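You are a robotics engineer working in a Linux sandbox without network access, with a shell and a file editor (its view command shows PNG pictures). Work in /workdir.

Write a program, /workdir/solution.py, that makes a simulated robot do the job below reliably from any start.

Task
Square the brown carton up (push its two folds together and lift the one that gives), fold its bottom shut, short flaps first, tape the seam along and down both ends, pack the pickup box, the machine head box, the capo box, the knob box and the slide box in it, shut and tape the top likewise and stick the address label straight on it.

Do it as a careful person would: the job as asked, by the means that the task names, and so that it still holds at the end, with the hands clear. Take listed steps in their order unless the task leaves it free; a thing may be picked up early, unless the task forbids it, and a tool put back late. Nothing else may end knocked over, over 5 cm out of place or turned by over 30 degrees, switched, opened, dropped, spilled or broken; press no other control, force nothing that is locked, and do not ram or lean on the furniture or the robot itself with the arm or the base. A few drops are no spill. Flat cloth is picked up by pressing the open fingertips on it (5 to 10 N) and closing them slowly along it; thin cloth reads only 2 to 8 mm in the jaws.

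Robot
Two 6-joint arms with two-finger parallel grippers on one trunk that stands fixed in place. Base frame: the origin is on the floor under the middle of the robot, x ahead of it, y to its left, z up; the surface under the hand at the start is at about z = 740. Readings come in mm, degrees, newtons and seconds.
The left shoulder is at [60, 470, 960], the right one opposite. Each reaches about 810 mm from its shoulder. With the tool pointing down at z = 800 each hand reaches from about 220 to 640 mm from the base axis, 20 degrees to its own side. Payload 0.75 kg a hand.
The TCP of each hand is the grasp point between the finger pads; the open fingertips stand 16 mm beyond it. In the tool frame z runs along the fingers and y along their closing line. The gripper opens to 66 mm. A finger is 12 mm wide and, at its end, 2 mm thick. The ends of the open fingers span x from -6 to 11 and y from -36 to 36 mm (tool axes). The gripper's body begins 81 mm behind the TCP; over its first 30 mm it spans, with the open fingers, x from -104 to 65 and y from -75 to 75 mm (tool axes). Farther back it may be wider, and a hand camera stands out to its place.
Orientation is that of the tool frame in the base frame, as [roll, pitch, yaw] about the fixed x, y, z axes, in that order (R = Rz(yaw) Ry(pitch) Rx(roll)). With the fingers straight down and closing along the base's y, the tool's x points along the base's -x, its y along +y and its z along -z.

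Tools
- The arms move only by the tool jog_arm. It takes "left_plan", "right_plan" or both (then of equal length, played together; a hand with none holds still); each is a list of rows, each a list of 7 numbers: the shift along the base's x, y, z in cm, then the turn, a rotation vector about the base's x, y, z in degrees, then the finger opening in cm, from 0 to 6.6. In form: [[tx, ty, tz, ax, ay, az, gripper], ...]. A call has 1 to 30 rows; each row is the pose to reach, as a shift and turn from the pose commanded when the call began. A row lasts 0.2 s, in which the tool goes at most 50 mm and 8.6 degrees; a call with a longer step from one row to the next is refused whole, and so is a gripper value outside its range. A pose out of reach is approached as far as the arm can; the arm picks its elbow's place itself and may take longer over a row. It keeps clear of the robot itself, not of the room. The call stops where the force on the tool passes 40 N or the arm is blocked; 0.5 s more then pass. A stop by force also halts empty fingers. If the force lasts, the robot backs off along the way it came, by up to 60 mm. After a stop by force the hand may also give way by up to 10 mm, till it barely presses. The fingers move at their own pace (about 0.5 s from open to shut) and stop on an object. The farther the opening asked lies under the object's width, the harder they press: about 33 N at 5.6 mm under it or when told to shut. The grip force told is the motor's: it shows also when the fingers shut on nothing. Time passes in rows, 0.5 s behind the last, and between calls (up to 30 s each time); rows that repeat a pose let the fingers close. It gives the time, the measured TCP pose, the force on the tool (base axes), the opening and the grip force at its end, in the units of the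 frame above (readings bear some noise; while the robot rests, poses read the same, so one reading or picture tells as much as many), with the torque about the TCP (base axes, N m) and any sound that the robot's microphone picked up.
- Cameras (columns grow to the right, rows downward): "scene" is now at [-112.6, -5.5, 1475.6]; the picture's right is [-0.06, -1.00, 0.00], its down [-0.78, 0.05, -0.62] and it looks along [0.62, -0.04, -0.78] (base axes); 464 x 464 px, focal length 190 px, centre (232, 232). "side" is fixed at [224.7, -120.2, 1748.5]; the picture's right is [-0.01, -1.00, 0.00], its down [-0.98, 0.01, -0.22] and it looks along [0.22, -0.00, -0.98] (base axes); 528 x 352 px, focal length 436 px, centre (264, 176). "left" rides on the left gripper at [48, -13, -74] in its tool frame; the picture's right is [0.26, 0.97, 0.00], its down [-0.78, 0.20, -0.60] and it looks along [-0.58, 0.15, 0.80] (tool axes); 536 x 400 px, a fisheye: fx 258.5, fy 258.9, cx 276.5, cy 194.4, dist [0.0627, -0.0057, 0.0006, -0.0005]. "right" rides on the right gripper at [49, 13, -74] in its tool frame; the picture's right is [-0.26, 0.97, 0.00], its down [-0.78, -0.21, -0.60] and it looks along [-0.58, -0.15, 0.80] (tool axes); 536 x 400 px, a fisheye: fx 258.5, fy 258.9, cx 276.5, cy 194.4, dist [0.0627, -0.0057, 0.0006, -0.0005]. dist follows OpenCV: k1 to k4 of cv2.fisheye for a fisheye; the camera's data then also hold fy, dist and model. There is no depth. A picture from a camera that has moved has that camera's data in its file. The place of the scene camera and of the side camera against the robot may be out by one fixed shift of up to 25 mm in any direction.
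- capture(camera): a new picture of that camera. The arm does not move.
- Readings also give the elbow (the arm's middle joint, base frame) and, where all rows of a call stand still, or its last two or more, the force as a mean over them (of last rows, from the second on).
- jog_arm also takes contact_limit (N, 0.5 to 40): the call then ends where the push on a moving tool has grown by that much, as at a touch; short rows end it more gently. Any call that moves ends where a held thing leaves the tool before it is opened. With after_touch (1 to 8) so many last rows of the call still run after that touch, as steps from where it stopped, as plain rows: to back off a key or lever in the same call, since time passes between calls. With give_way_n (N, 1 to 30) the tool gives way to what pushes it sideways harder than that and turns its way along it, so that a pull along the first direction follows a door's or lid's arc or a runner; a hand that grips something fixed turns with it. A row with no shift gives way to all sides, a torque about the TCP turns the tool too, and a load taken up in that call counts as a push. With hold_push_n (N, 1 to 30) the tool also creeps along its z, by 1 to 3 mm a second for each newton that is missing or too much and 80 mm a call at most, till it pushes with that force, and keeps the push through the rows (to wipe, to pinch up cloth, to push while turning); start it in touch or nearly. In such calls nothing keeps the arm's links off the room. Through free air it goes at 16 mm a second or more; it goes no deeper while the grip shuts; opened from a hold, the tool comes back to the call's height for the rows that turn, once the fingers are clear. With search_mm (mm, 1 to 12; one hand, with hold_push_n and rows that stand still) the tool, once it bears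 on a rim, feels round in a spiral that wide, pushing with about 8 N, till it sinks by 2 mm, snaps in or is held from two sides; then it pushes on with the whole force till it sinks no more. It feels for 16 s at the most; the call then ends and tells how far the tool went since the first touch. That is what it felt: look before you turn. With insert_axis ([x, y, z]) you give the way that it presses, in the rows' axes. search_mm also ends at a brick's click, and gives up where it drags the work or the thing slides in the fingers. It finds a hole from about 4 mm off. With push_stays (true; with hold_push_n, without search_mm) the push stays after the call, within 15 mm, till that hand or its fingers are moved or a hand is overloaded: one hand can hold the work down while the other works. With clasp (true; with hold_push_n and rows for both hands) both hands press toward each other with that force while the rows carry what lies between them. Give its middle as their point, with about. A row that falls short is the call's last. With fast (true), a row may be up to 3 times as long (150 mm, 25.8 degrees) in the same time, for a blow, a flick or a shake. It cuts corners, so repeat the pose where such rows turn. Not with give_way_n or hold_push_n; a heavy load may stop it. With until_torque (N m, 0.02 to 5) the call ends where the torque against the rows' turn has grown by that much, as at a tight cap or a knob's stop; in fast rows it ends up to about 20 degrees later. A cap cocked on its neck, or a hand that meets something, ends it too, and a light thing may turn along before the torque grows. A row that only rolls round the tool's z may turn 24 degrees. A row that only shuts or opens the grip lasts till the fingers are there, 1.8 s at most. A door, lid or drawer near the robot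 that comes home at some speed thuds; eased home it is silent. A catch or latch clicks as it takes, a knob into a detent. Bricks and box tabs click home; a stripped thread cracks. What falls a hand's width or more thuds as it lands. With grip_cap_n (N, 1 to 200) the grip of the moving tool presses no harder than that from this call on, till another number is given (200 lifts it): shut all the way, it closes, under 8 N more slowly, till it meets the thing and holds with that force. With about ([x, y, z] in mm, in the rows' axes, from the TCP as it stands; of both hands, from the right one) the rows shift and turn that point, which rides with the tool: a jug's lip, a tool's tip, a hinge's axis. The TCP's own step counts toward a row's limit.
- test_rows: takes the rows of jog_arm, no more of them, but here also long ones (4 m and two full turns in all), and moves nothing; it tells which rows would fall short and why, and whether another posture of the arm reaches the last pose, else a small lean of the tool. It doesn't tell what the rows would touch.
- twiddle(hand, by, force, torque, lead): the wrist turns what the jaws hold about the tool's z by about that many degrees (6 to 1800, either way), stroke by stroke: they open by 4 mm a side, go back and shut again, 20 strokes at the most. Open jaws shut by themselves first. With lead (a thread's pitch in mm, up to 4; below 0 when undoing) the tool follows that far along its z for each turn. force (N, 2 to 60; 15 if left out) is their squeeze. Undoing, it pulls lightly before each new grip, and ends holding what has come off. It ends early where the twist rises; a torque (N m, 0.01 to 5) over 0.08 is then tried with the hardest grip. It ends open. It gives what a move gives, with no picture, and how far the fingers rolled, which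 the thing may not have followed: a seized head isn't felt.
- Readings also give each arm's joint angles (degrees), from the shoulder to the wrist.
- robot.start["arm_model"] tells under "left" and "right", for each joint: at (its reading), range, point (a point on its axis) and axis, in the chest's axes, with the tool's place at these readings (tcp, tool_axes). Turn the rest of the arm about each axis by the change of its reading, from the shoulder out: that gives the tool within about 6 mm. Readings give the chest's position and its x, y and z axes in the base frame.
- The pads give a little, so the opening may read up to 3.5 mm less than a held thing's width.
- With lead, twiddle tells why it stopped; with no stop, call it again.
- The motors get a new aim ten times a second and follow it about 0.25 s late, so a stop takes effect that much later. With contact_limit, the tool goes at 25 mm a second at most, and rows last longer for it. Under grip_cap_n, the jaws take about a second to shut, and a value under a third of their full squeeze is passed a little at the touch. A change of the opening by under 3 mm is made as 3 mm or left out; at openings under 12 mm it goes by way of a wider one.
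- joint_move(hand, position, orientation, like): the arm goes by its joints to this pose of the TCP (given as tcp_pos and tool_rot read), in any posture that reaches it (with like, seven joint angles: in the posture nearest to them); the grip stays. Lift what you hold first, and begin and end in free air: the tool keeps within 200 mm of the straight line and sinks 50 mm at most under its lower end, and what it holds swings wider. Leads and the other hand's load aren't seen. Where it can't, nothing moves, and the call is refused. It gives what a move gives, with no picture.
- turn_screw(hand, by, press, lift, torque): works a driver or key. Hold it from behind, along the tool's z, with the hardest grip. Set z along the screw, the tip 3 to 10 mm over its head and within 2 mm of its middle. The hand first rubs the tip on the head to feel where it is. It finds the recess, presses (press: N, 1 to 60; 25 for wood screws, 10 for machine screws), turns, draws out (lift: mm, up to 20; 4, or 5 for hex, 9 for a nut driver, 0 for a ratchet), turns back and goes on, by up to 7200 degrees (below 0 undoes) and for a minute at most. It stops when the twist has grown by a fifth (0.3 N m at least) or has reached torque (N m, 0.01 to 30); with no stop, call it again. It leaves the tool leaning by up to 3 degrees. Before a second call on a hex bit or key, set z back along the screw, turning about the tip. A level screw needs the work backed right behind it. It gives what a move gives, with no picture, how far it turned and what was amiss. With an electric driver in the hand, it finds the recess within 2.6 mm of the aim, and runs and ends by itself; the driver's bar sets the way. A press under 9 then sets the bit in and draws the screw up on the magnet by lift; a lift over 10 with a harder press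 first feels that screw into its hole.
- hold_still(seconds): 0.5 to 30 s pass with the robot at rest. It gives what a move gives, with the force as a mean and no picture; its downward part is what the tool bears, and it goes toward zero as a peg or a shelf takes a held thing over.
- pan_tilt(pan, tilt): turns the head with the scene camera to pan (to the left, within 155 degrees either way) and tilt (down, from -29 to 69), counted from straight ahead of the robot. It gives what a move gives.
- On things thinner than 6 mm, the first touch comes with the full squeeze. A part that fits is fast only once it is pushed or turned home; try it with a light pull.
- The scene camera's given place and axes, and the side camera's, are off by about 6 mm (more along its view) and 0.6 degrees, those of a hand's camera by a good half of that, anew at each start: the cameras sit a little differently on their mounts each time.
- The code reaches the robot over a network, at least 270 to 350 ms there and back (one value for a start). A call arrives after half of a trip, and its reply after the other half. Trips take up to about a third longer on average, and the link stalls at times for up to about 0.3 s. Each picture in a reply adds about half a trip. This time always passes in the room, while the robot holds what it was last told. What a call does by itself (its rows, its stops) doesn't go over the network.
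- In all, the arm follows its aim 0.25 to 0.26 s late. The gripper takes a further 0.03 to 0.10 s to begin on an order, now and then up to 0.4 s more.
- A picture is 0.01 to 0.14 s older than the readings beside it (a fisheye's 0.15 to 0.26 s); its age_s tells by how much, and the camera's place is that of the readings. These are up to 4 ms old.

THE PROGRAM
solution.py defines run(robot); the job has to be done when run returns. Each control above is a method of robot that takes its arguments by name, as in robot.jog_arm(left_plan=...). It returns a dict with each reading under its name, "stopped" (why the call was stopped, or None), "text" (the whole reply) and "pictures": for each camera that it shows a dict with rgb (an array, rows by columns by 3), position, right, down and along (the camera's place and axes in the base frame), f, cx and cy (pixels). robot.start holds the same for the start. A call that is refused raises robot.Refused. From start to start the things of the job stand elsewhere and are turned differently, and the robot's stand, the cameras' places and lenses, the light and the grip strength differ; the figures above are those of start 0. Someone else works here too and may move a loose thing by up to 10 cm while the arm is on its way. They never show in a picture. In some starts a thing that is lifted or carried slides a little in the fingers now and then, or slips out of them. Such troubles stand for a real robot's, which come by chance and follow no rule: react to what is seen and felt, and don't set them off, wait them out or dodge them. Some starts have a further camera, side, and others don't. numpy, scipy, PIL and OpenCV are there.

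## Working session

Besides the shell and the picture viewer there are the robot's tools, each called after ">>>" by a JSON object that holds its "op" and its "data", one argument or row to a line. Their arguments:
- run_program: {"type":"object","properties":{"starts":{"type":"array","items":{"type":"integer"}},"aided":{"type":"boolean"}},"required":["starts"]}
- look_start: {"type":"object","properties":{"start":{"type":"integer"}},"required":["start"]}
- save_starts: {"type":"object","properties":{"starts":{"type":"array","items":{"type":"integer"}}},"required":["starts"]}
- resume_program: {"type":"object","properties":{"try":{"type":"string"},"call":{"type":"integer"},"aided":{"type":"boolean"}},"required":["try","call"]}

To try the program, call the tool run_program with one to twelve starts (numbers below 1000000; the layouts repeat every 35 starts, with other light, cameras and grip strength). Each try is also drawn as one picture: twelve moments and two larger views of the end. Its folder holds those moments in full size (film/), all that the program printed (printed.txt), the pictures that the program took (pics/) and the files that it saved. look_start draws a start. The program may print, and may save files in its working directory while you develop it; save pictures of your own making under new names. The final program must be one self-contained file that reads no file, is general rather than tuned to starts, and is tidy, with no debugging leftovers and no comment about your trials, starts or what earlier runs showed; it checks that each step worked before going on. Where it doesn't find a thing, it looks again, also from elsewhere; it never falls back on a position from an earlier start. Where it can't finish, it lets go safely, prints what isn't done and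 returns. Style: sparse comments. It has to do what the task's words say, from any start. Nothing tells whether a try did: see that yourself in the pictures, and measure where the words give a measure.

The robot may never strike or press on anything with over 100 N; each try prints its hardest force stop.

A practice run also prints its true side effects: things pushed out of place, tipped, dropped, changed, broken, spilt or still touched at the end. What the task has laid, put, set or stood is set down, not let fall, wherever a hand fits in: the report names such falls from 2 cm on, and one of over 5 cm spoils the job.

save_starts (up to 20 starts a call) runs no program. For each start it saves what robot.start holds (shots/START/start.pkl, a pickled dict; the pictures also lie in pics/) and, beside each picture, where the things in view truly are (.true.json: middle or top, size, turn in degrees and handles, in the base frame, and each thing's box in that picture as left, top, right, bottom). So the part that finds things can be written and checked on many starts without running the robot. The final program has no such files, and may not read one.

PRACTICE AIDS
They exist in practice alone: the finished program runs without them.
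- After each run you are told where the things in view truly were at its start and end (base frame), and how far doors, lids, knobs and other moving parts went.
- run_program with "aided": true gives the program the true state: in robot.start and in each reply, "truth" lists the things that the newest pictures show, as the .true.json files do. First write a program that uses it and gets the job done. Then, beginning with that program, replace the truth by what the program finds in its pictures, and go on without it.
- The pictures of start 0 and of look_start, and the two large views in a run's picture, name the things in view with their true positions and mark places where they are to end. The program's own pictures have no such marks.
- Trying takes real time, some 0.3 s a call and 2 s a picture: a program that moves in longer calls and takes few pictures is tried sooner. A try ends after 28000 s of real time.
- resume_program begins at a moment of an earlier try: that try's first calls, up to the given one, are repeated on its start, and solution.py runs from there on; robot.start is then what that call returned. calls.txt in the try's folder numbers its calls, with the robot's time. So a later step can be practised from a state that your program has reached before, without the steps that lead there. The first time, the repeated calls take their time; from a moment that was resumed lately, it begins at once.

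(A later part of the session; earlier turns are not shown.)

```bash
cd /workdir/dev; sed -n 1,360p job.py
```

```text
# ---------------------------------------------------------------- the job

GUN_BALLS = np.array([(*ROLL, 62), (*ROLLER, 30), (90, -30, 0, 35), (-130, -18, 0, 20)], float)
ON_SIDE = Pose((0, HIGH / 2 - 64, WIDE + 2))
STACKS = (("machine head box", "capo box", "knob box"), ("pickup box", "slide box"))


class Job:
    def __init__(self, robot):
        self.rig = Rig(robot)
        self.left, self.right = self.rig.arms
        self.room, self.eyes = self.rig.room, Eyes(self.rig)
        self.hold = self.gun_home = self.sticker = self.work = self.lying = None
        self.packed, self.claims = {}, {}

    @property
    def carton(self):
        return self.eyes.carton

    def steps(self):
        return [("find the things", self.eyes.survey), ("make room", self.make_room), ("square the carton up", self.square),
                ("stand it bottom up", self.upend), ("fold the bottom shut", self.fold_shut), ("tape the bottom", self.tape),
                ("turn it on its side", self.turn_on_side), ("stand it upright", self.upend), ("spread the flaps", self.spread),
                ("pack the boxes", self.pack), ("fold the top shut", self.fold_shut), ("tape the top", self.tape),
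                ("stick the label on", self.label)]

    # -- small means

    def retry(self, action, times, failure):
        """Repeat an action till it tells that its aim is reached."""
        for attempt in range(times):
            try:
                if action(attempt):
                    return
            except Mishap as mishap:
                print("trying again:", mishap)
                log('MISHAP', mishap)
                self.draw_back()
        raise Trouble(failure)

    def draw_back(self):
        for arm in self.rig.arms:
            for way in (EZ * 70 - arm.aim.R[:, 2] * 40, EZ * 70, -arm.aim.R[:, 2] * 60):
                if arm.aim.p[2] < 1020 and arm.follow(dense([arm.aim, arm.aim + way])):
                    with suppress(Mishap):
                        self.rig.move({arm: arm.aim + way}, step=12)
                    break

    def together(self, ways, **options):
        """Both hands through their legs at once, whatever the legs' lengths."""
        count = max(map(len, ways.values()))
        self.rig.move({arm: [way[min(k, len(way) - 1)] for k in range(count)] for arm, way in ways.items()}, **options)

    def feel(self, arm, pose, give):
        """Go down at a pose till what lies there holds the hand up by some millimetres. Gives the further shift."""
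        for shift in -EZ * np.arange(0, 17, 4)[:, None]:
            self.rig.move({arm: pose + shift}, step=5)
            if arm.now.p[2] - arm.aim.p[2] > give:
                break
        return shift

    def heard(self):
        return re.findall(r"rip|snap", " ".join(self.rig.sounds))

    # -- the small boxes

    def outline(self, pose, size, ends=0.0, sides=0.0):
        """Points all over a box's top, with margins."""
        return pose @ np.array([(x * (size[0] / 2 + ends), y * (size[1] / 2 + sides), size[2] / 2 - 8)
                                for x in np.linspace(-1, 1, 5) for y in np.linspace(-1, 1, 4)])

    def spots(self, name, centre, claimed=False):
        """Free places for a box on the table, the nearest to a point first."""
        size, free = self.eyes.sizes[name], self.eyes.free & ~np.asarray(claimed)
        blocks = [block for other, block in self.room.items() if other not in ("table", "stand", name)]
        fingers = [(box, V(36, self.eyes.sizes[other][1] + 44, 80)) for other, box in self.eyes.boxes.items() if other != name]
        gaps, clear = gauge(blocks), gauge(blocks + fingers)
        grid = GRID[::3, ::3][ndimage.binary_erosion(free, iterations=5)[::3, ::3]] + EZ * (TABLE + size[2] / 2)
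        grid = grid[(clear(dots(grid)) > size[1] / 2) & (grid[:, 0] < 620)]
        for point in sorted(grid, key=lambda p: np.linalg.norm(p[:2] - centre)):
            for spot in (place(*point, yaw) for yaw in range(0, 360, 30)):
                outline = self.outline(spot, size, 6, 6)
                if (charted(free, outline[None]).all() and clear(dots(outline)).min() > 3
                        and gaps(dots(self.outline(spot, size, -20, 20))).min() > 3):
                    yield spot

    def reachable(self, arm, tool, name, limit=28, ignore=(), height=85):
        return bool(arm.postures(tool)) and self.rig.rate(arm, [tool + EZ * height, tool], ("table", name, *ignore))[0] < limit

    def pickable(self, name, arm, box=None, limit=28, packing=False):
        """The holds by which an arm can take a box, those with room for the fingers first."""
        box, size = box or self.eyes.boxes[name], self.eyes.sizes[name]
        gaps = self.room.gauge(("table", name))
        rooms = [(gaps(finger_balls(box @ hold, min(66, size[1] + 24))).min(), hold) for hold in box_holds(size, packing)]
        for room, hold in sorted(rooms, key=lambda pair: pair[0] < 3):
            if room > -4 and self.reachable(arm, box @ hold, name, limit):
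                yield hold

    def pick(self, name, arm, hold):
        """Grip a box. False where it lies otherwise than was thought."""
        size, box, rig = self.eyes.sizes[name], self.eyes.boxes[name], self.rig
        rig.begin(arm, [[[box @ hold + EZ * 85, box @ hold]]], min(66, size[1] + 24), ("table", name))
        for height, slack in ((32, 25), (0, 7)):
            rig.settle(arm)
            seen = self.eyes.look_at_box(name, arm)
            if seen is None or max(seen.gap(box)) > slack or np.any(self.eyes.sizes[name] != size):
                self.draw_back()
                return False
            box = seen
            rig.move({arm: box @ hold + EZ * height}, step=16 if height else 8)
        if DRY: globals()["HELD"] = size[1]
        if not size[1] - 7 < rig.fingers(arm, 0) < size[1] + 6:
            rig.fingers(arm, 66)
            raise Mishap(f"the {name} isn't gripped")
        note(self, 'gripped ' + name, arm)
        del self.room[name]
        middle = hold.inv() @ (V(-1, 0, 1)[:, None] * EX * (size[0] - size[1]) / 2)
        arm.bear(0.1, np.column_stack([middle, [size[1] * 0.65] * 3]))
        return True

    def set_down(self, name, arm, hold, goal, ignore=()):
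        rig, tool = self.rig, goal() @ hold
        above = 968 - tool.p[2] if ignore else 70
        rig.begin(arm, [[[tool + EZ * above, tool + EZ * 20]]], None, ("table", *BOXES, *ignore))
        rig.settle(arm)
        hold = self.eyes.box_in_hand(name, arm, hold)
        tool = goal(arm) @ hold
        rig.move({arm: [tool + EZ * above, tool + EZ * 22]}, step=12)
        rig.settle(arm)
        note(self, 'over', arm)
        rig.move({arm: tool - EZ * 2}, step=5)
        note(self, 'down', arm)
        if arm.now.p[2] > tool.p[2] + 14:
            raise Mishap(f"the {name} doesn't go down")
        self.eyes.put_box(name, arm.now @ hold.inv())
        arm.bear()
        rig.fingers(arm, min(66, self.eyes.sizes[name][1] + 16))
        with suppress(Mishap):
            rig.move({arm: tool + EZ * above}, step=15)

    def carry(self, name, arm, hold, goal, ignore=()):
        """Take a box and set it down where goal() tells, or else back where it was. Tells whether it got there."""
        if not self.pick(name, arm, hold):
            return False
        size, origin = self.eyes.sizes[name], self.eyes.boxes[name]
        for attempt in range(5):
            try:
                self.rig.move({arm: arm.aim + EZ * max(0, (845 if attempt == 0 else 968) - arm.aim.p[2])}, step=16)
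                self.set_down(name, arm, hold, *((goal, ignore) if attempt < 3 else (lambda *_: origin,)))
                return attempt < 3
            except Mishap as mishap:
                log('CARRY', mishap, arm.width)
                if self.rig.fingers(arm, 0) < size[1] - 9:
                    arm.bear()
                    self.eyes.put_box(name, arm.now @ hold.inv())
                    raise Mishap(f"the {name} has slipped out") from None
        raise Trouble(f"the {name} can't be set down")

    def relocate(self, name, centre, claimed=False, suits=None):
        """Move a box to a free place on the table with whichever arm can."""
        suits = suits or (lambda spot: any(self.pickable(name, self.left, spot, 16)))
        for arm in self.rig.arms:
            holds = list(islice(self.pickable(name, arm), 6))
            for spot in islice(self.spots(name, centre, claimed), 400) if holds else ():
                hold = next((hold for hold in holds if self.reachable(arm, spot @ hold, name, 22)), None)
                if hold and suits(spot):
                    log('relocate', name, arm.name, self.eyes.boxes[name].p, spot.p, spot.yaw)
                    self.eyes.stand_back(self.rig.other(arm))
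                    self.carry(name, arm, hold, lambda *_: spot)
                    return True
        return False

    def rake(self, name):
        """Draw a box nearer that neither hand can take."""
        box, size, rig, ignore = self.eyes.boxes[name], self.eyes.sizes[name], self.rig, ("table", name)
        gaps = self.room.gauge(("table", *BOXES))
        for swerve, hook, arm in product((0, 30, -30, 55, -55), (True, False), rig.arms):
            out = Rz(swerve) @ unit((box.p - arm.shoulder) * V(1, 1, 0))
            plan = (gaps(dots(self.outline(box - out * 55, size))).min() > 0
                    and rig.choose(arm, rake_plans(arm, box, size, hook, out), ignore)[1])
            if plan:
                log('rake', name, arm.name, swerve, hook)
                self.eyes.stand_back(rig.other(arm))
                rig.begin(arm, [plan], 66, ignore)
                seen = self.eyes.look_at_box(name, arm)
                if seen and seen.gap(box)[0] < 12:
                    near, down, pull, leave = rig.begin(arm, rake_plans(arm, seen, size, hook, out), 0, ignore)
                    rig.move({arm: near[1]})
                    rig.settle(arm)
                    deeper = np.zeros(3) if hook else self.feel(arm, down[0], 6)
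                    note(self, 'rake', arm)
                    rig.move({arm: [pose + deeper for pose in down + pull] + leave}, step=6)
                    self.eyes.put_box(name, seen - out * 48)
                return True
        return False

    def clear(self, views=None):
        """Bring the boxes off the parts of the table that are claimed, and within the left hand's reach."""
        claimed = np.any(list(self.claims.values()), axis=0)
        covered = lambda name: charted(claimed, self.outline(self.eyes.boxes[name], self.eyes.sizes[name])[None]).sum()

        def step(attempt):
            self.eyes.look_at_boxes(None if attempt else views)
            far = [name for name in self.eyes.boxes if "flat" in self.claims and not any(self.pickable(name, self.left))]
            names = sorted((name for name in self.eyes.boxes if covered(name) or name in far), key=covered)
            log('in the way', names, [(n, self.eyes.boxes[n].p, round(self.eyes.boxes[n].yaw)) for n in far])
            return not (any(self.relocate(name, V(380, 260), claimed) for name in names)
                        or any(self.relocate(name, V(300, 20)) for name in far)
                        or any(self.rake(name) for name in far))
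        self.retry(step, 24, "the boxes are in the carton's way")

    # -- making room

    def site(self, name, spots, sweep, tasks):
        """Claim the best of some places for a stage of the work. The places come as (cost, pose);
        sweep(pose) gives the points that the carton passes, tasks(pose) what the arms are to do."""
        ignore = ("table", "carton", *BOXES)
        gaps, best = self.room.gauge(ignore + ("stand",)), (np.inf, None, None)
        for cost, spot in sorted(spots, key=lambda pair: pair[0]):
            if cost >= best[0]:
                break
            shapes = [dots(sweep(spot))]
            gap = gaps(shapes[0]).min()
            cost += max(0, 30 - gap) + 5 * max(0, 14 - gap)
            for arm, plans in tasks(spot):
                if cost < best[0]:
                    more, _, path = self.rig.choose(arm, plans, ignore)
                    cost += more
                    shapes += [np.vstack([arm.balls(q) for q in path])] if path else []
            best = min(best, (cost, spot, shapes), key=lambda b: b[0])
        if best[1] is None:
            raise Trouble("there is no room to work on the carton")
        log('site', name, round(best[0]), best[1].p, round(best[1].yaw), round(gaps(best[2][0]).min()))
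        ring = np.array([Rz(a) @ EX for a in range(0, 360, 30)])
        low = [balls[balls[:, 2] - balls[:, 3] < TABLE + 52] for balls in best[2]]
        self.claims[name] = np.any([patch((balls[:, None, :3] + ring * (balls[:, None, 3:] + 20)).reshape(-1, 3))
                                    for balls in low if len(balls)], axis=0)
        return best[1]

    def lay_out(self):
        """Choose where the carton is to stand, to lie on its side and to be opened."""
        left, right, now = self.left, self.right, self.carton.frame

        def standing(spot):
            low, high = spot + EZ * UPRIGHT, spot + EZ * BOTTOM_UP
            yield from ((left, short_flap_plans(rim)) for rim in (low, high))
            yield from ((left, near_flap_plans(low, -18)), (left, span_plans(low)), (left, steady_plans(low)))
            yield from ((right, far_flap_plans(low, -18)), (right, wedge_plans(low)))
            yield from ((arm, spread_plans(arm, low, 0)) for arm in (left, right))
        self.work = self.site("standing", around(WORK, (0, -12), (0, -15, -30), (0, -5)),
                              lambda spot: Carton(spot + EZ * UPRIGHT, True, 90, (0, 0, -30, -30), True).sweep([spot, spot]), standing)

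        shut = Carton(self.work + EZ * BOTTOM_UP, True, 90, [90] * 4)
        upright, turning = self.work + EZ * UPRIGHT, lambda spot: (shut.frame - EZ * 64, spot @ ON_SIDE, 90)
        self.lying = self.site(
            "lying", around(place(452, -170, TABLE, -66), (0, -15, -30), (0, -15, -30, -45, -60), (0, 7, 14)),
            lambda spot: np.vstack([shut.sweep(clasp_way(*turning(spot))),
                                    Carton(spot, floored=True).sweep(upend_way(Carton(spot, floored=True), upright))]),
            lambda spot: [(arm, clasp_plans(arm, *turning(spot))) for arm in (left, right)]
            + [(right, upend_plans(Carton(spot, floored=True), upright))])

        corners = cuboid((408, 264, 0))[0] + EX * WIDE
        moved = lambda spot: np.linalg.norm(spot @ corners - now @ corners, axis=1).mean()
        spots = [place(x, y, TABLE, yaw) for x in range(350, 451, 20) for y in range(-310, 21, 15)
                 for yaw in {np.clip(now.yaw, -100, -76), -104, -96, -88, -76}]
        return self.site(
            "flat", [(0, now)] + [(4 + moved(spot) / 12, spot) for spot in spots],
            lambda spot: np.vstack([self.carton.sweep([now, spot])[288 * (spot is not now):],
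                                    Carton(spot).sweep(upend_way(Carton(spot), shut.frame))]),
            lambda spot: [(left, stop_plans(spot)), (right, prise_plans(spot, 44)), (left, crease_plans(spot)),
                          (right, upend_plans(Carton(spot, skew=86), shut.frame))])

    def make_room(self):
        self.eyes.look_at_carton()
        goal = self.lay_out()
        self.clear()

        def step(attempt):
            now = self.find_carton().frame
            gap, twist = now.gap(goal)
            if gap < 12 + 3 * attempt and twist < 5 + attempt:
                return True
            self.drag(now, goal, twist > 4 + attempt)
        self.retry(step, 7, "the flat carton doesn't slide")

    def drag(self, start, goal, turning):
        rig, ignore = self.rig, ("table", "carton")
        goal = start.toward(goal, min(1, 35 / max(start.gap(goal)[1], 1)))
        plans = {self.left: drag_plans(self.left, start, goal, (-70, -105)), self.right: drag_plans(self.right, start, goal, (190, 150))}
        if not turning or any(rig.choose(arm, plans[arm], ignore)[1] is None for arm in plans):
            middle = V(WIDE, 0, 0)
            goal = start + (goal @ middle - start @ middle)
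            plans = {self.right: drag_plans(self.right, start, goal, [WIDE])}
        legs = {arm: rig.begin(arm, plans[arm], 40, ignore) for arm in plans}
        for k, step in enumerate((20, 5, 8, 12)):
            rig.move({arm: legs[arm][k] for arm in legs}, step=step)
            note(self, f'drag{k}', *legs)
        self.eyes.expect(frame=goal)

    # -- squaring up

    def square(self):
        def step(attempt):
            skew = self.find_carton().skew
            if skew > 83.5 - max(0, attempt - 4):
                return True
            self.prise(attempt) if skew < 22 else self.crease()
        self.retry(step, 10, "the carton doesn't square up")

    def set_stop(self, plans, grip):
        """The left hand's stop and the right hand's start, both from a close look."""
        rig, ignore = self.rig, ("table", "carton")
        for first in (True, False):
            frame = self.carton.frame
            stop = rig.begin(self.left, stop_plans(frame), 0, ignore)
            legs = rig.begin(self.right, plans(frame), grip, ignore)
            rig.settle(*rig.arms)
            if first and self.eyes.look_at_carton().frame.gap(frame)[0] < 1.5:
                break
        rig.move({self.left: stop[0][1], self.right: legs[0][1]}, step=12)
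        rig.settle(*rig.arms)
        # Fingers that are pushed along the table jam, so they feel for it and then go just over it.
        down, ahead = stop[1][0], stop[2][0] if grip < 66 else stop[1][1]
        rig.move({self.left: down}, step=4)
        clear = EZ * (np.clip(self.left.now.p[2] - down.p[2], 0, 11) + 3)
        note(self, 'felt', self.left)
        rig.move({self.left: [down + clear, ahead + clear, ahead]}, step=4)
        note(self, 'stop', self.left)
        return stop, legs

    def prise(self, attempt):
        rig, left, right = self.rig, self.left, self.right
        stop, (_, touch, lift, swing, leave) = self.set_stop(lambda frame: prise_plans(frame, 44 + 4 * min(attempt, 3)), 66)
        rig.move({right: touch}, step=4)
        note(self, 'touch', left, right)
        rig.move({right: lift}, step=4)
        note(self, 'lifted', left, right)
        if (right.now.p - right.aim.p) @ self.carton.frame.R[:, 0] < 30:
            self.together({left: stop[2], right: swing}, step=8)
            note(self, 'swung', left, right)
            self.carton.skew = 42.0
        else:
            leave = lift[::-1] + [touch[0] + EZ * 10]
        rig.move({right: leave}, step=10)
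        rig.move({left: [stop[3][0], stop[0][0]], right: [right.aim + EZ * 15, right.aim + EZ * 60]}, step=12)

    def crease(self):
        rig, left, right = self.rig, self.left, self.right
        stop, (_, cradle, leave) = self.set_stop(lambda frame: cradle_plans(frame, self.carton.skew), 45)
        rig.move({right: cradle}, step=6)
        note(self, 'cradled', left, right)
        rig.move({left: [stop[3][0], stop[3][0] + EZ * 60]}, step=10)
        self.eyes.expect(skew=90)
        rig.begin(left, crease_plans(self.carton.frame), 0, ("carton",))
        rig.settle(left)
        tube = self.eyes.look_at_carton()
        if abs(tube.skew - 90) < 12:
            near, fold, back = rig.begin(left, crease_plans(tube.frame), 0, ("carton",))
```

```bash
cd /workdir/dev; sed -n 360,700p job.py
```

```text
            near, fold, back = rig.begin(left, crease_plans(tube.frame), 0, ("carton",))
            rig.move({left: near + fold}, step=8)
            note(self, 'creased', left, right)
            rig.move({left: back}, step=12)
            self.eyes.expect(skew=86, flaps=(50, 0, 0, 0))
        rig.move({right: leave}, step=5)

    # -- turning it

    def upend(self):
        rig, arm = self.rig, self.right

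        def step(_):
            carton = self.find_carton()
            if carton.standing:
                self.claims.pop("lying" if carton.floored else "flat", None)
                return True
            goal = self.work + EZ * (UPRIGHT if carton.floored else BOTTOM_UP)
            back, (pinch,), carry, (down,), leave = rig.begin(arm, upend_plans(carton, goal), 34, ("carton",))
            rig.settle(arm)
            rig.move({arm: pinch}, step=10)
            if not 0.5 < rig.fingers(arm, 0) < 7 and not DRY:
                rig.fingers(arm, 34)
                rig.move({arm: back})
                return False
            arm.bear(0.1)
            try:
                rig.move({arm: carry}, step=10, swing=4)
                note(self, 'upended', arm)
                rig.move({arm: down - EZ * 2}, step=4)
            finally:
                arm.bear()
                rig.fingers(arm, 34)
                self.eyes.expect(frame=goal, standing=True)
            rig.move({arm: leave}, step=12)
        self.retry(step, 6, "the carton isn't stood on end")

    def clasp(self, start, end, quarter=0):
        rig = self.rig
        legs = {arm: rig.begin(arm, clasp_plans(arm, start, end, quarter), 0, ("carton",)) for arm in rig.arms}
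        rig.move({arm: legs[arm][0][1] for arm in legs})
        rig.settle(*rig.arms)
        for k, size in ((1, 6), (2, 10), (3, 4)):
            rig.move({arm: legs[arm][k] for arm in legs}, step=size, swing=4)
            note(self, f'clasp{k}', *rig.arms)
        rig.move({arm: arm.now for arm in legs}, step=4)
        note(self, 'eased', *rig.arms)
        rig.move({arm: [pose + (arm.aim.p - legs[arm][3][0].p) for pose in legs[arm][4]] for arm in legs}, step=8)
        note(self, 'let go', *rig.arms)

    def find_carton(self):
        """Look at the carton, and set it back if it has got away from where the hands can work on it."""
        for _ in range(3):
            self.eyes.stand_back()
            views = self.eyes.see()
            carton = self.eyes.look_at_carton(views)
            if self.claims:
                self.clear(views)
            goal = self.work + EZ * (carton.frame.p[2] - TABLE) if carton.standing else self.lying
            gap, twist = carton.frame.gap(goal)
            if gap < 30 and twist < 9 or not (carton.standing or carton.floored):
                break
            middle = EZ * (-45 if carton.standing else WIDE)
            self.clasp(carton.frame + middle, goal + middle)
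            self.eyes.expect(frame=goal)
        return carton

    def turn_on_side(self):
        def step(_):
            carton = self.find_carton()
            if not carton.standing:
                return True
            self.clasp(carton.frame - EZ * 64, self.lying @ ON_SIDE, 90)
            self.eyes.expect(frame=self.lying, standing=False, flaps=(0, 0, 0, 0), floored=True)
        self.retry(step, 6, "the carton isn't turned over")

    # -- flaps

    def spread(self):
        rig = self.rig

        def step(_):
            carton = self.find_carton()
            if carton.flaps[2:].max() < -8:
                return True
            legs = {arm: rig.begin(arm, spread_plans(arm, carton.frame, max(angle, -4)), 0, ("carton",))
                    for arm, angle in zip(rig.arms, carton.flaps[:1:-1])}
            rig.settle(*rig.arms)
            for k in range(3):
                rig.move({arm: legs[arm][k] for arm in legs}, step=8)
                note(self, f'spread{k}', *rig.arms)
            self.eyes.expect(flaps=(0, 0, -18, -18))
        self.retry(step, 5, "the flaps don't stay open")

    def fold_shut(self):
        def step(_):
            carton = self.find_carton()
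            if carton.flaps[2:].min() > 40:
                return True
            if carton.flaps[2] < 30:
                self.fold_short_and_near()
            self.fold_far()
        self.retry(step, 6, "the flaps don't stay folded")

    def fold_short_and_near(self):
        rig, left, right, carton = self.rig, self.left, self.right, self.carton
        first = rig.begin(left, short_flap_plans(carton.frame), 66, ("carton",))
        second = rig.begin(right, wedge_plans(carton.frame), 66, ("carton",))
        rig.settle(left, right)
        if carton.flaps[0] > 25:
            rig.move({left: [first[1][1] + EZ * 50] + first[1][2:]}, step=8)
            rig.move({right: second[0][1:] + second[1]}, step=8)
        else:
            rig.move({left: first[0][1:] + first[1], right: second[0][1:] + second[1]}, step=8)
        note(self, 'short flaps', left, right)
        rig.move({right: second[2]}, step=5)
        note(self, 'wedge', left, right)
        rig.move({left: first[2]}, step=12)
        self.eyes.expect(flaps=(90, 90, *carton.flaps[2:]))
        rig.begin(left, near_flap_plans(carton.frame, carton.flaps[2]), 66, ("carton",))
        carton = self.eyes.look_at_carton()
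        if carton.flaps[:2].min() < 72:
            raise Mishap("a short flap has sprung up")

    def fold_far(self):
        rig, left, right = self.rig, self.left, self.right
        near, fold, leave = rig.begin(left, near_flap_plans(self.carton.frame, self.carton.flaps[2]), 66, ("carton",))
        rig.move({left: near[1:] + fold}, step=8)
        note(self, 'near flap', left, right)
        rig.move({right: right.aim + V(0, 0, max(0, self.carton.frame.p[2] + 112 - right.aim.p[2]))}, step=12)
        self.eyes.expect(flaps=(90, 90, 90, self.carton.flaps[3]))
        carton = self.eyes.look_at_carton()
        near, fold, back = rig.begin(right, far_flap_plans(carton.frame, carton.flaps[3]), 0, ("carton",))
        rig.move({right: near[1:] + fold}, step=6)
        note(self, 'far flap', left, right)
        rig.move({right: back}, step=12)
        rig.move({left: leave}, step=8)
        self.eyes.expect(flaps=(90, 90, 50, 50))

    # -- taping

    def fetch_gun(self):
        rig, arm, gun = self.rig, self.right, self.eyes.look_at_gun()
        plans = inside(gun.inv(), [rig.begin(arm, gun_plans(gun), 55, ("gun", "table"))])
        for slack in (25, 7):
            rig.settle(arm)
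            if max(self.eyes.look_at_gun().gap(gun)) > slack:
                raise Mishap("the tape gun has moved")
            gun = self.eyes.gun
            near, grip, lift = inside(gun, plans)[0]
            rig.move({arm: near[1] if slack > 10 else grip}, step=10)
        if not 15 < rig.fingers(arm, 0) < 45 and not DRY:
            rig.fingers(arm, 55)
            raise Mishap("the tape gun isn't gripped")
        note(self, 'gun gripped', arm)
        del self.room["gun"], self.room["gun handle"]
        gun = gun.turned(EZ * (heading(grip[0].R[:, 2]) - gun.yaw), arm.now.p)
        self.hold, self.gun_home = gun.inv() @ arm.now, self.gun_home or gun
        arm.bear(0.5, np.column_stack([self.hold.inv() @ GUN_BALLS[:, :3], GUN_BALLS[:, 3]]))
        rig.move({arm: lift}, step=10)

    def has_gun(self):
        if self.hold and self.right.width < 10 and not DRY:
            self.eyes.put_gun(place(*(self.right.now @ self.hold.inv()).p[:2], self.gun_home.p[2], self.gun_home.yaw))
            self.right.bear()
            self.hold = None
            self.eyes.stand_back()
        return self.hold is not None

    def return_gun(self, _=0):
        rig, arm = self.rig, self.right
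        if not self.has_gun():
            self.fetch_gun()
        tool = self.gun_home @ self.hold
        rig.begin(arm, [[[over(tool, 120, tilt), tool + EZ * 25, tool]] for tilt in (0, 20, -20)], None, ("table",))
        tool = self.gun_home @ self.eyes.gun_in_hand(arm, self.hold)
        rig.move({arm: tool + EZ * 25})
        rig.settle(arm)
        rig.move({arm: tool - EZ * 3}, step=4)
        arm.bear()
        self.eyes.put_gun(self.gun_home)
        self.hold = self.gun_home = None
        rig.fingers(arm, 55)
        with suppress(Mishap):
            rig.move({arm: tool + EZ * 60})
        return True

    def tape(self):
        def step(_):
            self.retry(self.run_tape, 6, "the tape gun can't be run over the seam")
            self.retry(self.return_gun, 4, "the tape gun isn't put back")
            self.eyes.stand_back()
            return self.eyes.seam_taped()
        self.retry(step, 3, "the tape doesn't stick")

    def run_tape(self, _):
        rig, left, right, eyes = self.rig, self.left, self.right, self.eyes
        way = lambda: tape_plans(self.carton.frame, self.hold)
        if not self.has_gun():
            self.fetch_gun()
        rig.begin(right, way(), None, ("carton",))
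        self.hold = eyes.gun_in_hand(right, self.hold)
        eyes.look_at_carton()
        near, press, leave = rig.begin(left, span_plans(self.carton.frame), 66, ("carton",))
        rig.settle(left)
        rig.move({left: near[1:] + press}, step=8)
        note(self, 'span', left)
        eyes.expect(flaps=(90, 90, 90, 90))
        if eyes.look_at_carton().flaps[2:].min() < 75:
            raise Mishap("the long flaps aren't pressed down")
        near, start, first, second, off = way()[0]
        rig.move({right: near[:2]}, step=15)
        rig.settle(right)
        rig.sounds.clear()
        for harder in (0, 10, 20):
            rig.move({right: near[2:] + [pose - self.carton.frame.R[:, 0] * harder for pose in start]}, step=4)
            note(self, 'tape', right, roller=True)
            if "rip" in self.heard() or DRY:
                break
        for pose in [first[0] - self.carton.frame.R[:, 0] * harder] + first[1:]: rig.move({right: pose}, step=5, swing=2.5); note(self, 'tape', right, roller=True)
        rig.move({left: leave}, step=8)
        ahead = np.vstack([right.balls(q) for q in right.follow(dense([right.aim] + second + off))[::3]])
        rig.begin(left, steady_plans(self.carton.frame), 0, ("carton",), ahead)
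        eyes.look_at_carton()
        _, press, leave = rig.begin(left, steady_plans(self.carton.frame), 0, ("carton",), ahead)
        rig.move({left: press}, step=6)
        note(self, 'steady', left)
        second, off = way()[0][3:]
        for pose in second: rig.move({right: pose}, step=5, swing=2.5); note(self, 'tape', right, roller=True)
        for pose in off: rig.move({right: pose}, step=8); note(self, 'off', right, roller=True)
        rig.move({left: leave}, step=10)
        self.eyes.stand_back(left)
        return True

    # -- packing

    def pack(self):
        self.claims.clear()
        for name in BOXES:
            self.retry(lambda _: self.pack_box(name), 8, f"the {name} isn't packed")

    def pack_box(self, name):
        eyes, arm = self.eyes, self.right
        eyes.look_at_boxes()
        size, side = eyes.sizes[name], int(name in STACKS[1])
        floor = sum(eyes.sizes[other][2] for other in STACKS[side] if other in self.packed)

        def goal(watcher=None, hold=None):
            if watcher:
                eyes.look_at_carton()
            return self.carton.frame @ place((2 * side - 1) * (40 + min(16, size[0] / 2 - 18)), 0,
                                             6 - HIGH + floor + size[2] / 2, end + 180 * (1 - side))

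        for hold in self.pickable(name, arm, packing=True):
            end = 0 if hold.p[0] < 0 else 180
            if self.reachable(arm, goal() @ hold, name, ignore=("carton",), height=180):
                self.eyes.stand_back(self.left)
                if self.carry(name, arm, hold, goal, ("carton",)):
                    self.packed[name] = eyes.boxes.pop(name)
                    del self.room[name]
                    return True
                return False
        # The left hand brings it, or else a box that is in the way, to where the right hand can take it.
        centre = V(295, 5)
        others = sorted(set(eyes.boxes) - {name}, key=lambda other: np.linalg.norm(eyes.boxes[other].p[:2] - centre))
        hand_over = lambda limit: self.relocate(
            name, centre, suits=lambda spot: spot.p[1] < 90 and any(self.pickable(name, arm, spot, limit, True)))
        if not (hand_over(12) or any(self.relocate(other, V(380, 300)) for other in others
                                     if np.linalg.norm(eyes.boxes[other].p[:2] - centre) < 140)
                or hand_over(24) or self.rake(name)):
            raise Trouble(f"the {name} is out of reach")

    # -- the label

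    def label(self):
        self.retry(self.peel, 5, "the label isn't taken")
        self.retry(self.lay, 3, "the label isn't laid on")
        self.retry(self.smooth, 3, "the label isn't pressed down")

    def plan_label(self, label):
        """Which hand is to take the label and how, and where the carton must stand for that."""
        rig, ways = self.rig, []
        for cost, work in sorted(around(self.work, (0, 35), (0, -45, -75), (0, -15)), key=lambda pair: pair[0]):
            self.room["carton"] = Carton(work + EZ * UPRIGHT, True, 90, [90] * 4, True).block()
            for arm in rig.arms:
                spot = label_spot(work + EZ * UPRIGHT, arm)
                base = cost - 3 * arm.side + rig.choose(rig.other(arm), dab_plans(spot, (52, -50)), ("carton",))[0]
                ways += [(base + hold.gap(label_holds()[0])[0] + rig.choose(arm, [peel_plan(label, hold)], ("feeder",))[0]
                          + rig.choose(arm, [lay_plan(spot, hold)], ("carton",))[0], work, arm, hold) for hold in label_holds()]
            if min(way[0] for way in ways) < cost + 40:
                break
        self.eyes.expect()
        return min(ways, key=lambda way: way[0])[1:]

    def peel(self, attempt):
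        rig, eyes = self.rig, self.eyes
        self.work, *self.sticker = self.plan_label(eyes.look_at_label())
        arm, hold = self.sticker
        self.find_carton()
        label = eyes.look_at_label()
        rig.begin(arm, [peel_plan(label, hold)], 30, ("feeder",))
        rig.settle(arm)
        near, pinch, peel = rig.begin(arm, [peel_plan(eyes.look_at_label(), hold)], 30, ("feeder",))
        rig.move({arm: near[1]}, step=10)
        rig.settle(arm)
        rig.move({arm: pinch[0] + eyes.label.R[:, 0] * 2 * attempt}, step=8)
        rig.fingers(arm, 0)
        rig.move({arm: peel}, step=6)
        return not eyes.label_on_feeder()

    def lay(self, _):
        rig, (arm, hold) = self.rig, self.sticker
        other = rig.other(arm)
        rig.begin(arm, [lay_plan(label_spot(self.carton.frame, arm), hold)], None, ("carton",))
        self.eyes.look_at_carton()
        near, lay, leave = lay_plan(label_spot(self.carton.frame, arm), hold)
        rig.move({arm: near[1]})
        rig.settle(arm)
        rig.move({arm: lay}, step=6)
        note(self, 'laid', arm)
        near, dabs, _ = rig.begin(other, dab_plans(label_spot(self.carton.frame, arm), (46, 30, 14, 0)), 0, ("carton",))
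        rig.move({other: near[1]})
        rig.settle(other)
        rig.move({other: dabs}, step=7)
        rig.fingers(arm, 14)
        rig.move({arm: leave}, step=5)
        rig.move({other: other.aim + EZ * 25})
        return True

    def smooth(self, attempt):
        rig, arm = self.rig, self.sticker[0]
        other = rig.other(arm)
        self.eyes.stand_back(*[arm, other][:attempt + 1])
        self.eyes.look_at_carton()
        near, dabs, leave = rig.begin(other, dab_plans(label_spot(self.carton.frame, arm), (-7, -17, -28, -39, -50, 7, 22, 38, 52)), 0, ("carton",))
        rig.move({other: near[1:] + dabs + leave}, step=7)
        self.eyes.stand_back()
        return self.eyes.label_on_carton(label_spot(self.carton.frame, arm))
```

```bash
cd /workdir/dev; cat sight.py
```

```text
# ---------------------------------------------------------------- pictures

BARE, BROWN, ORANGE, RED, YELLOW, BLUE, GREEN, PALE, DARK, HIDDEN = range(10)
# Chroma against the table's green: red minus green, yellow minus blue.
HUES = np.array([(BARE, 0, 0), (BROWN, .15, .13), (BROWN, .17, .2), (ORANGE, .23, .3), (ORANGE, .28, .4), (RED, .25, .12),
                 (RED, .42, .23), (YELLOW, .1, .24), (YELLOW, .16, .4), (BLUE, -.03, -.2), (GREEN, -.11, .01),
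                 (PALE, .07, .02), (PALE, .055, -.06), (PALE, .04, -.1)], np.float32)
FINGER = np.array([(-9, -2, 19), (-9, 6, 19), (-30, 40, -45), (-40, -12, -80), (26, 44, -75), (26, -6, -75), (14, 4, 19)], float)


def votes(own, behind=(BARE,)):
    """For each kind of pixel: 1 where it shows a thing, -1 where it shows what can only lie behind it."""
    table = np.zeros(10, np.float32)
    table[list(own)], table[list(behind)] = 1, -1
    return table


def table_tint(rgb):
    pixels = rgb[::2, ::2].reshape(-1, 3) + 4.0
    r, g, b = pixels.T
    return np.median(pixels[(r < 0.95 * g) & (b < 0.88 * g) & (r > 0.7 * g) & (g > 60)], axis=0)


def sample(image, pixels, how=cv2.INTER_NEAREST):
    spots = pixels.reshape(len(pixels), -1, 2).astype(np.float32)
    return cv2.remap(image, spots, None, how).reshape(pixels.shape[:-1] + image.shape[2:])


class View:
    """A picture, its pixels sorted by colour, with its camera."""

    def __init__(self, name, picture, tint):
        self.name = name
        u, _, vt = np.linalg.svd(np.stack([picture["right"], picture["down"], picture["along"]], 1))
        self.given = self.pose = Pose(picture["position"], u @ vt)
        self.f, self.c = V(picture["f"], picture.get("fy", picture["f"])), V(picture["cx"], picture["cy"]) - 0.5
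        self.k = np.array(picture["dist"], float) if picture.get("model") == "fisheye" else None
        self.colour = ((picture["rgb"] + 4.0) / tint).astype(np.float32)
        r, g, b = cv2.split(cv2.GaussianBlur(self.colour, (0, 0), 0.7))
        light = r + g + b
        hue = np.dstack([(r - g) / light, (r + g - 2 * b) / light / 1.732])
        nearest = np.argmin([((hue - known) ** 2).sum(2) for known in HUES[:, 1:]], axis=0)
        self.kind = HUES[nearest, 0].astype(np.uint8)
        self.kind[(self.kind == PALE) & (light < 3) | (light < 1.0)] = DARK
        self.dim = (self.kind == DARK) | (self.kind == BARE) & (light < 1.6)

    def bulge(self, t):
        t2 = t * t
        return 1 + t2 * (self.k[0] + t2 * (self.k[1] + t2 * (self.k[2] + t2 * self.k[3])))

    def project(self, points):
        X = (np.asarray(points, float) - self.pose.p) @ self.pose.R
        if self.k is None:
            return X[..., :2] / np.maximum(X[..., 2:], 30) * self.f + self.c
        r = np.maximum(np.hypot(X[..., 0], X[..., 1]), 1e-9)
        t = np.arctan2(r, X[..., 2])
        return X[..., :2] * (t * self.bulge(np.minimum(t, 1.6)) / r)[..., None] * self.f + self.c

    def ground(self):
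        """Where each pixel's ray meets the table's plane."""
        slopes = (np.dstack(np.indices(self.kind.shape)[::-1]) - self.c) / self.f
        if self.k is not None:
            t, r = np.linspace(0, 1.5, 200), np.linalg.norm(slopes, axis=2, keepdims=True) + 1e-9
            slopes *= np.interp(r, t * self.bulge(t), np.tan(t)) / r
        rays = slopes @ self.pose.R.T[:2] + self.pose.R[:, 2]
        return self.pose.p + rays * (self.pose.p[2] - TABLE) / np.maximum(-rays[..., 2:], 0.05)

    def zoom(self, points):
        """Pixels to the millimetre."""
        return self.f[0] / np.linalg.norm(points - self.pose.p, axis=-1)

    def hide(self, balls, outlines=()):
        """Mark the dark pixels that may show the robot itself."""
        mask = np.zeros_like(self.kind)
        for ball, pixel in zip(balls, self.project(balls[:, :3])):
            if (ball[:3] - self.pose.p) @ self.pose.R[:, 2] > ball[3]:
                cv2.circle(mask, tuple(pixel.astype(int).tolist()), int((ball[3] + 18) * self.zoom(ball[:3]) * 1.15), 1, -1)
        for outline in outlines:
            cv2.fillPoly(mask, [cv2.convexHull(self.project(edge_points(outline[None])[0]).astype(np.int32))], 1)
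        self.kind[(mask > 0) & self.dim] = HIDDEN

    def shadow(self, faces, scale=1):
        """The pixels that some faces cover."""
        mask = np.zeros(np.multiply(self.kind.shape, scale), np.uint8)
        points, along = edge_points(faces)
        corners = (self.project(points - along / 2) + 0.5) * scale - 0.5
        for polygon in np.round(corners * 16).astype(np.int32).reshape(len(faces), -1, 2):
            cv2.fillPoly(mask, [polygon], 1, shift=4)
        return mask

    def cover(self, faces, vote):
        """By how many pixels a shape covers more of its colour than of the background."""
        return cv2.calcHist([self.kind], [0], self.shadow(faces), [10], [0, 10]).ravel() @ vote

    def edges(self, faces, vote, reach):
        """Pair the points on a shape's outline with the edges seen near them.
        Gives their numbers, normals, edge pixels and weights, and the weight of those that the picture belies."""
        points, along = edge_points(faces)
        pixels = self.project(points)
        within = np.all((pixels > 4) & (pixels < V(*self.kind.shape[::-1]) - 5), axis=1)
        if not within.any():
            return None
        step = (self.project(points + along * 0.01) - pixels) * 100
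        length = np.linalg.norm(step, axis=1) + 1e-9
        normal = step[:, ::-1] * V(1, -1) / length[:, None]
        beside = sample(self.shadow(faces, 3), (pixels[:, None] + normal[:, None] * V(-0.8, -3.5, 0.8, 3.5)[:, None]) * 3 + 1)
        beside = beside.reshape(-1, 2, 2).any(2)
        index = np.flatnonzero(within & (beside[:, 0] != beside[:, 1]))
        if not len(index):
            return None
        pixels, normal = pixels[index], normal[index] * np.where(beside[index, :1], 1, -1)
        weight = np.minimum(length[index] / 10, 1.5)
        scale = np.clip(1.7 * self.zoom(points[index]), 1, 3)[:, None]
        reach = int(round(reach * np.median(scale)))
        line = lambda t: pixels[:, None] + normal[:, None] * t[..., None]
        seen = sample(vote[self.kind], line(np.arange(-reach - 4, reach + 5)))
        runs = np.lib.stride_tricks.sliding_window_view(seen, 4, axis=1).mean(2)
        inner, outer = runs[:, :-5], runs[:, 5:]
        merit = np.where((inner > 0.45) & (outer < -0.7), inner - outer - np.abs(np.arange(-reach, reach + 1)) * 0.03, -9)
        found, at = merit.max(1) > -9, merit.argmax(1) - reach
        belied = ~found & ((inner[:, reach] < -0.7) | (outer[:, reach] > 0.7))
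        colours = sample(self.colour, line(at[:, None] + np.arange(-2.5, 3)), cv2.INTER_LINEAR)
        colours -= colours[:, -1:]
        share = np.clip((colours * colours[:, :1]).sum(2) / ((colours[:, :1] ** 2).sum(2) + 1e-6), 0, 1)
        edge = line((at + np.clip(share.sum(1) - 3, -1.2, 1.2))[:, None])[:, 0]
        return index[found], (normal / scale)[found], edge[found], weight[found], weight[belied].sum()


def fit(model, spread, views, reaches=(16, 9, 5, 3, 3), start=None):
    """Match shapes to their outlines in some views. model(x) gives the shapes as (faces, votes) and may move the views;
    spread is how far each x is likely to be from zero. Gives x and the weights of the outline that is met and missed."""
    x = np.zeros(len(spread)) if start is None else start / spread
    for reach in reaches:
        shapes, pairs, missed = model(x * spread), [], 0.0
        firsts = np.cumsum([0] + [faces.size * 2 for faces, _ in shapes])
        for view in views:
            found = [(first, view.edges(*shape, reach)) for first, shape in zip(firsts, shapes)]
            found = [(first + edges[0], *edges[1:]) for first, edges in found if edges]
            if found:
                missed += sum(edges[4] for edges in found)
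                pairs.append((view, *(np.concatenate(column) for column in list(zip(*found))[:4])))
        if not pairs:
            return x * spread, 0.0, 0.0

        def gaps(x):
            points = np.vstack([edge_points(faces)[0] for faces, _ in model(x * spread)])
            return np.concatenate([((view.project(points[index]) - edge) * normal).sum(1) for view, index, normal, edge, _ in pairs])

        gap, weight = gaps(x), np.concatenate([pair[4] for pair in pairs])
        slope = np.column_stack([(gaps(x + nudge) - gap) * 1e3 for nudge in np.eye(len(x)) * 1e-3])
        step = np.zeros(len(x))
        for soft in (reach / 1.5, reach / 3, reach / 4):
            heavy = slope.T * weight / (1 + ((gap + slope @ step) / soft) ** 2)
            step = -np.linalg.solve(heavy @ slope + np.eye(len(x)), heavy @ gap + x)
        x = x + step
    near = np.abs(gap + slope @ step) < 1.8
    model(x * spread)
    return x * spread, weight[near].sum(), missed + weight[~near].sum()
```

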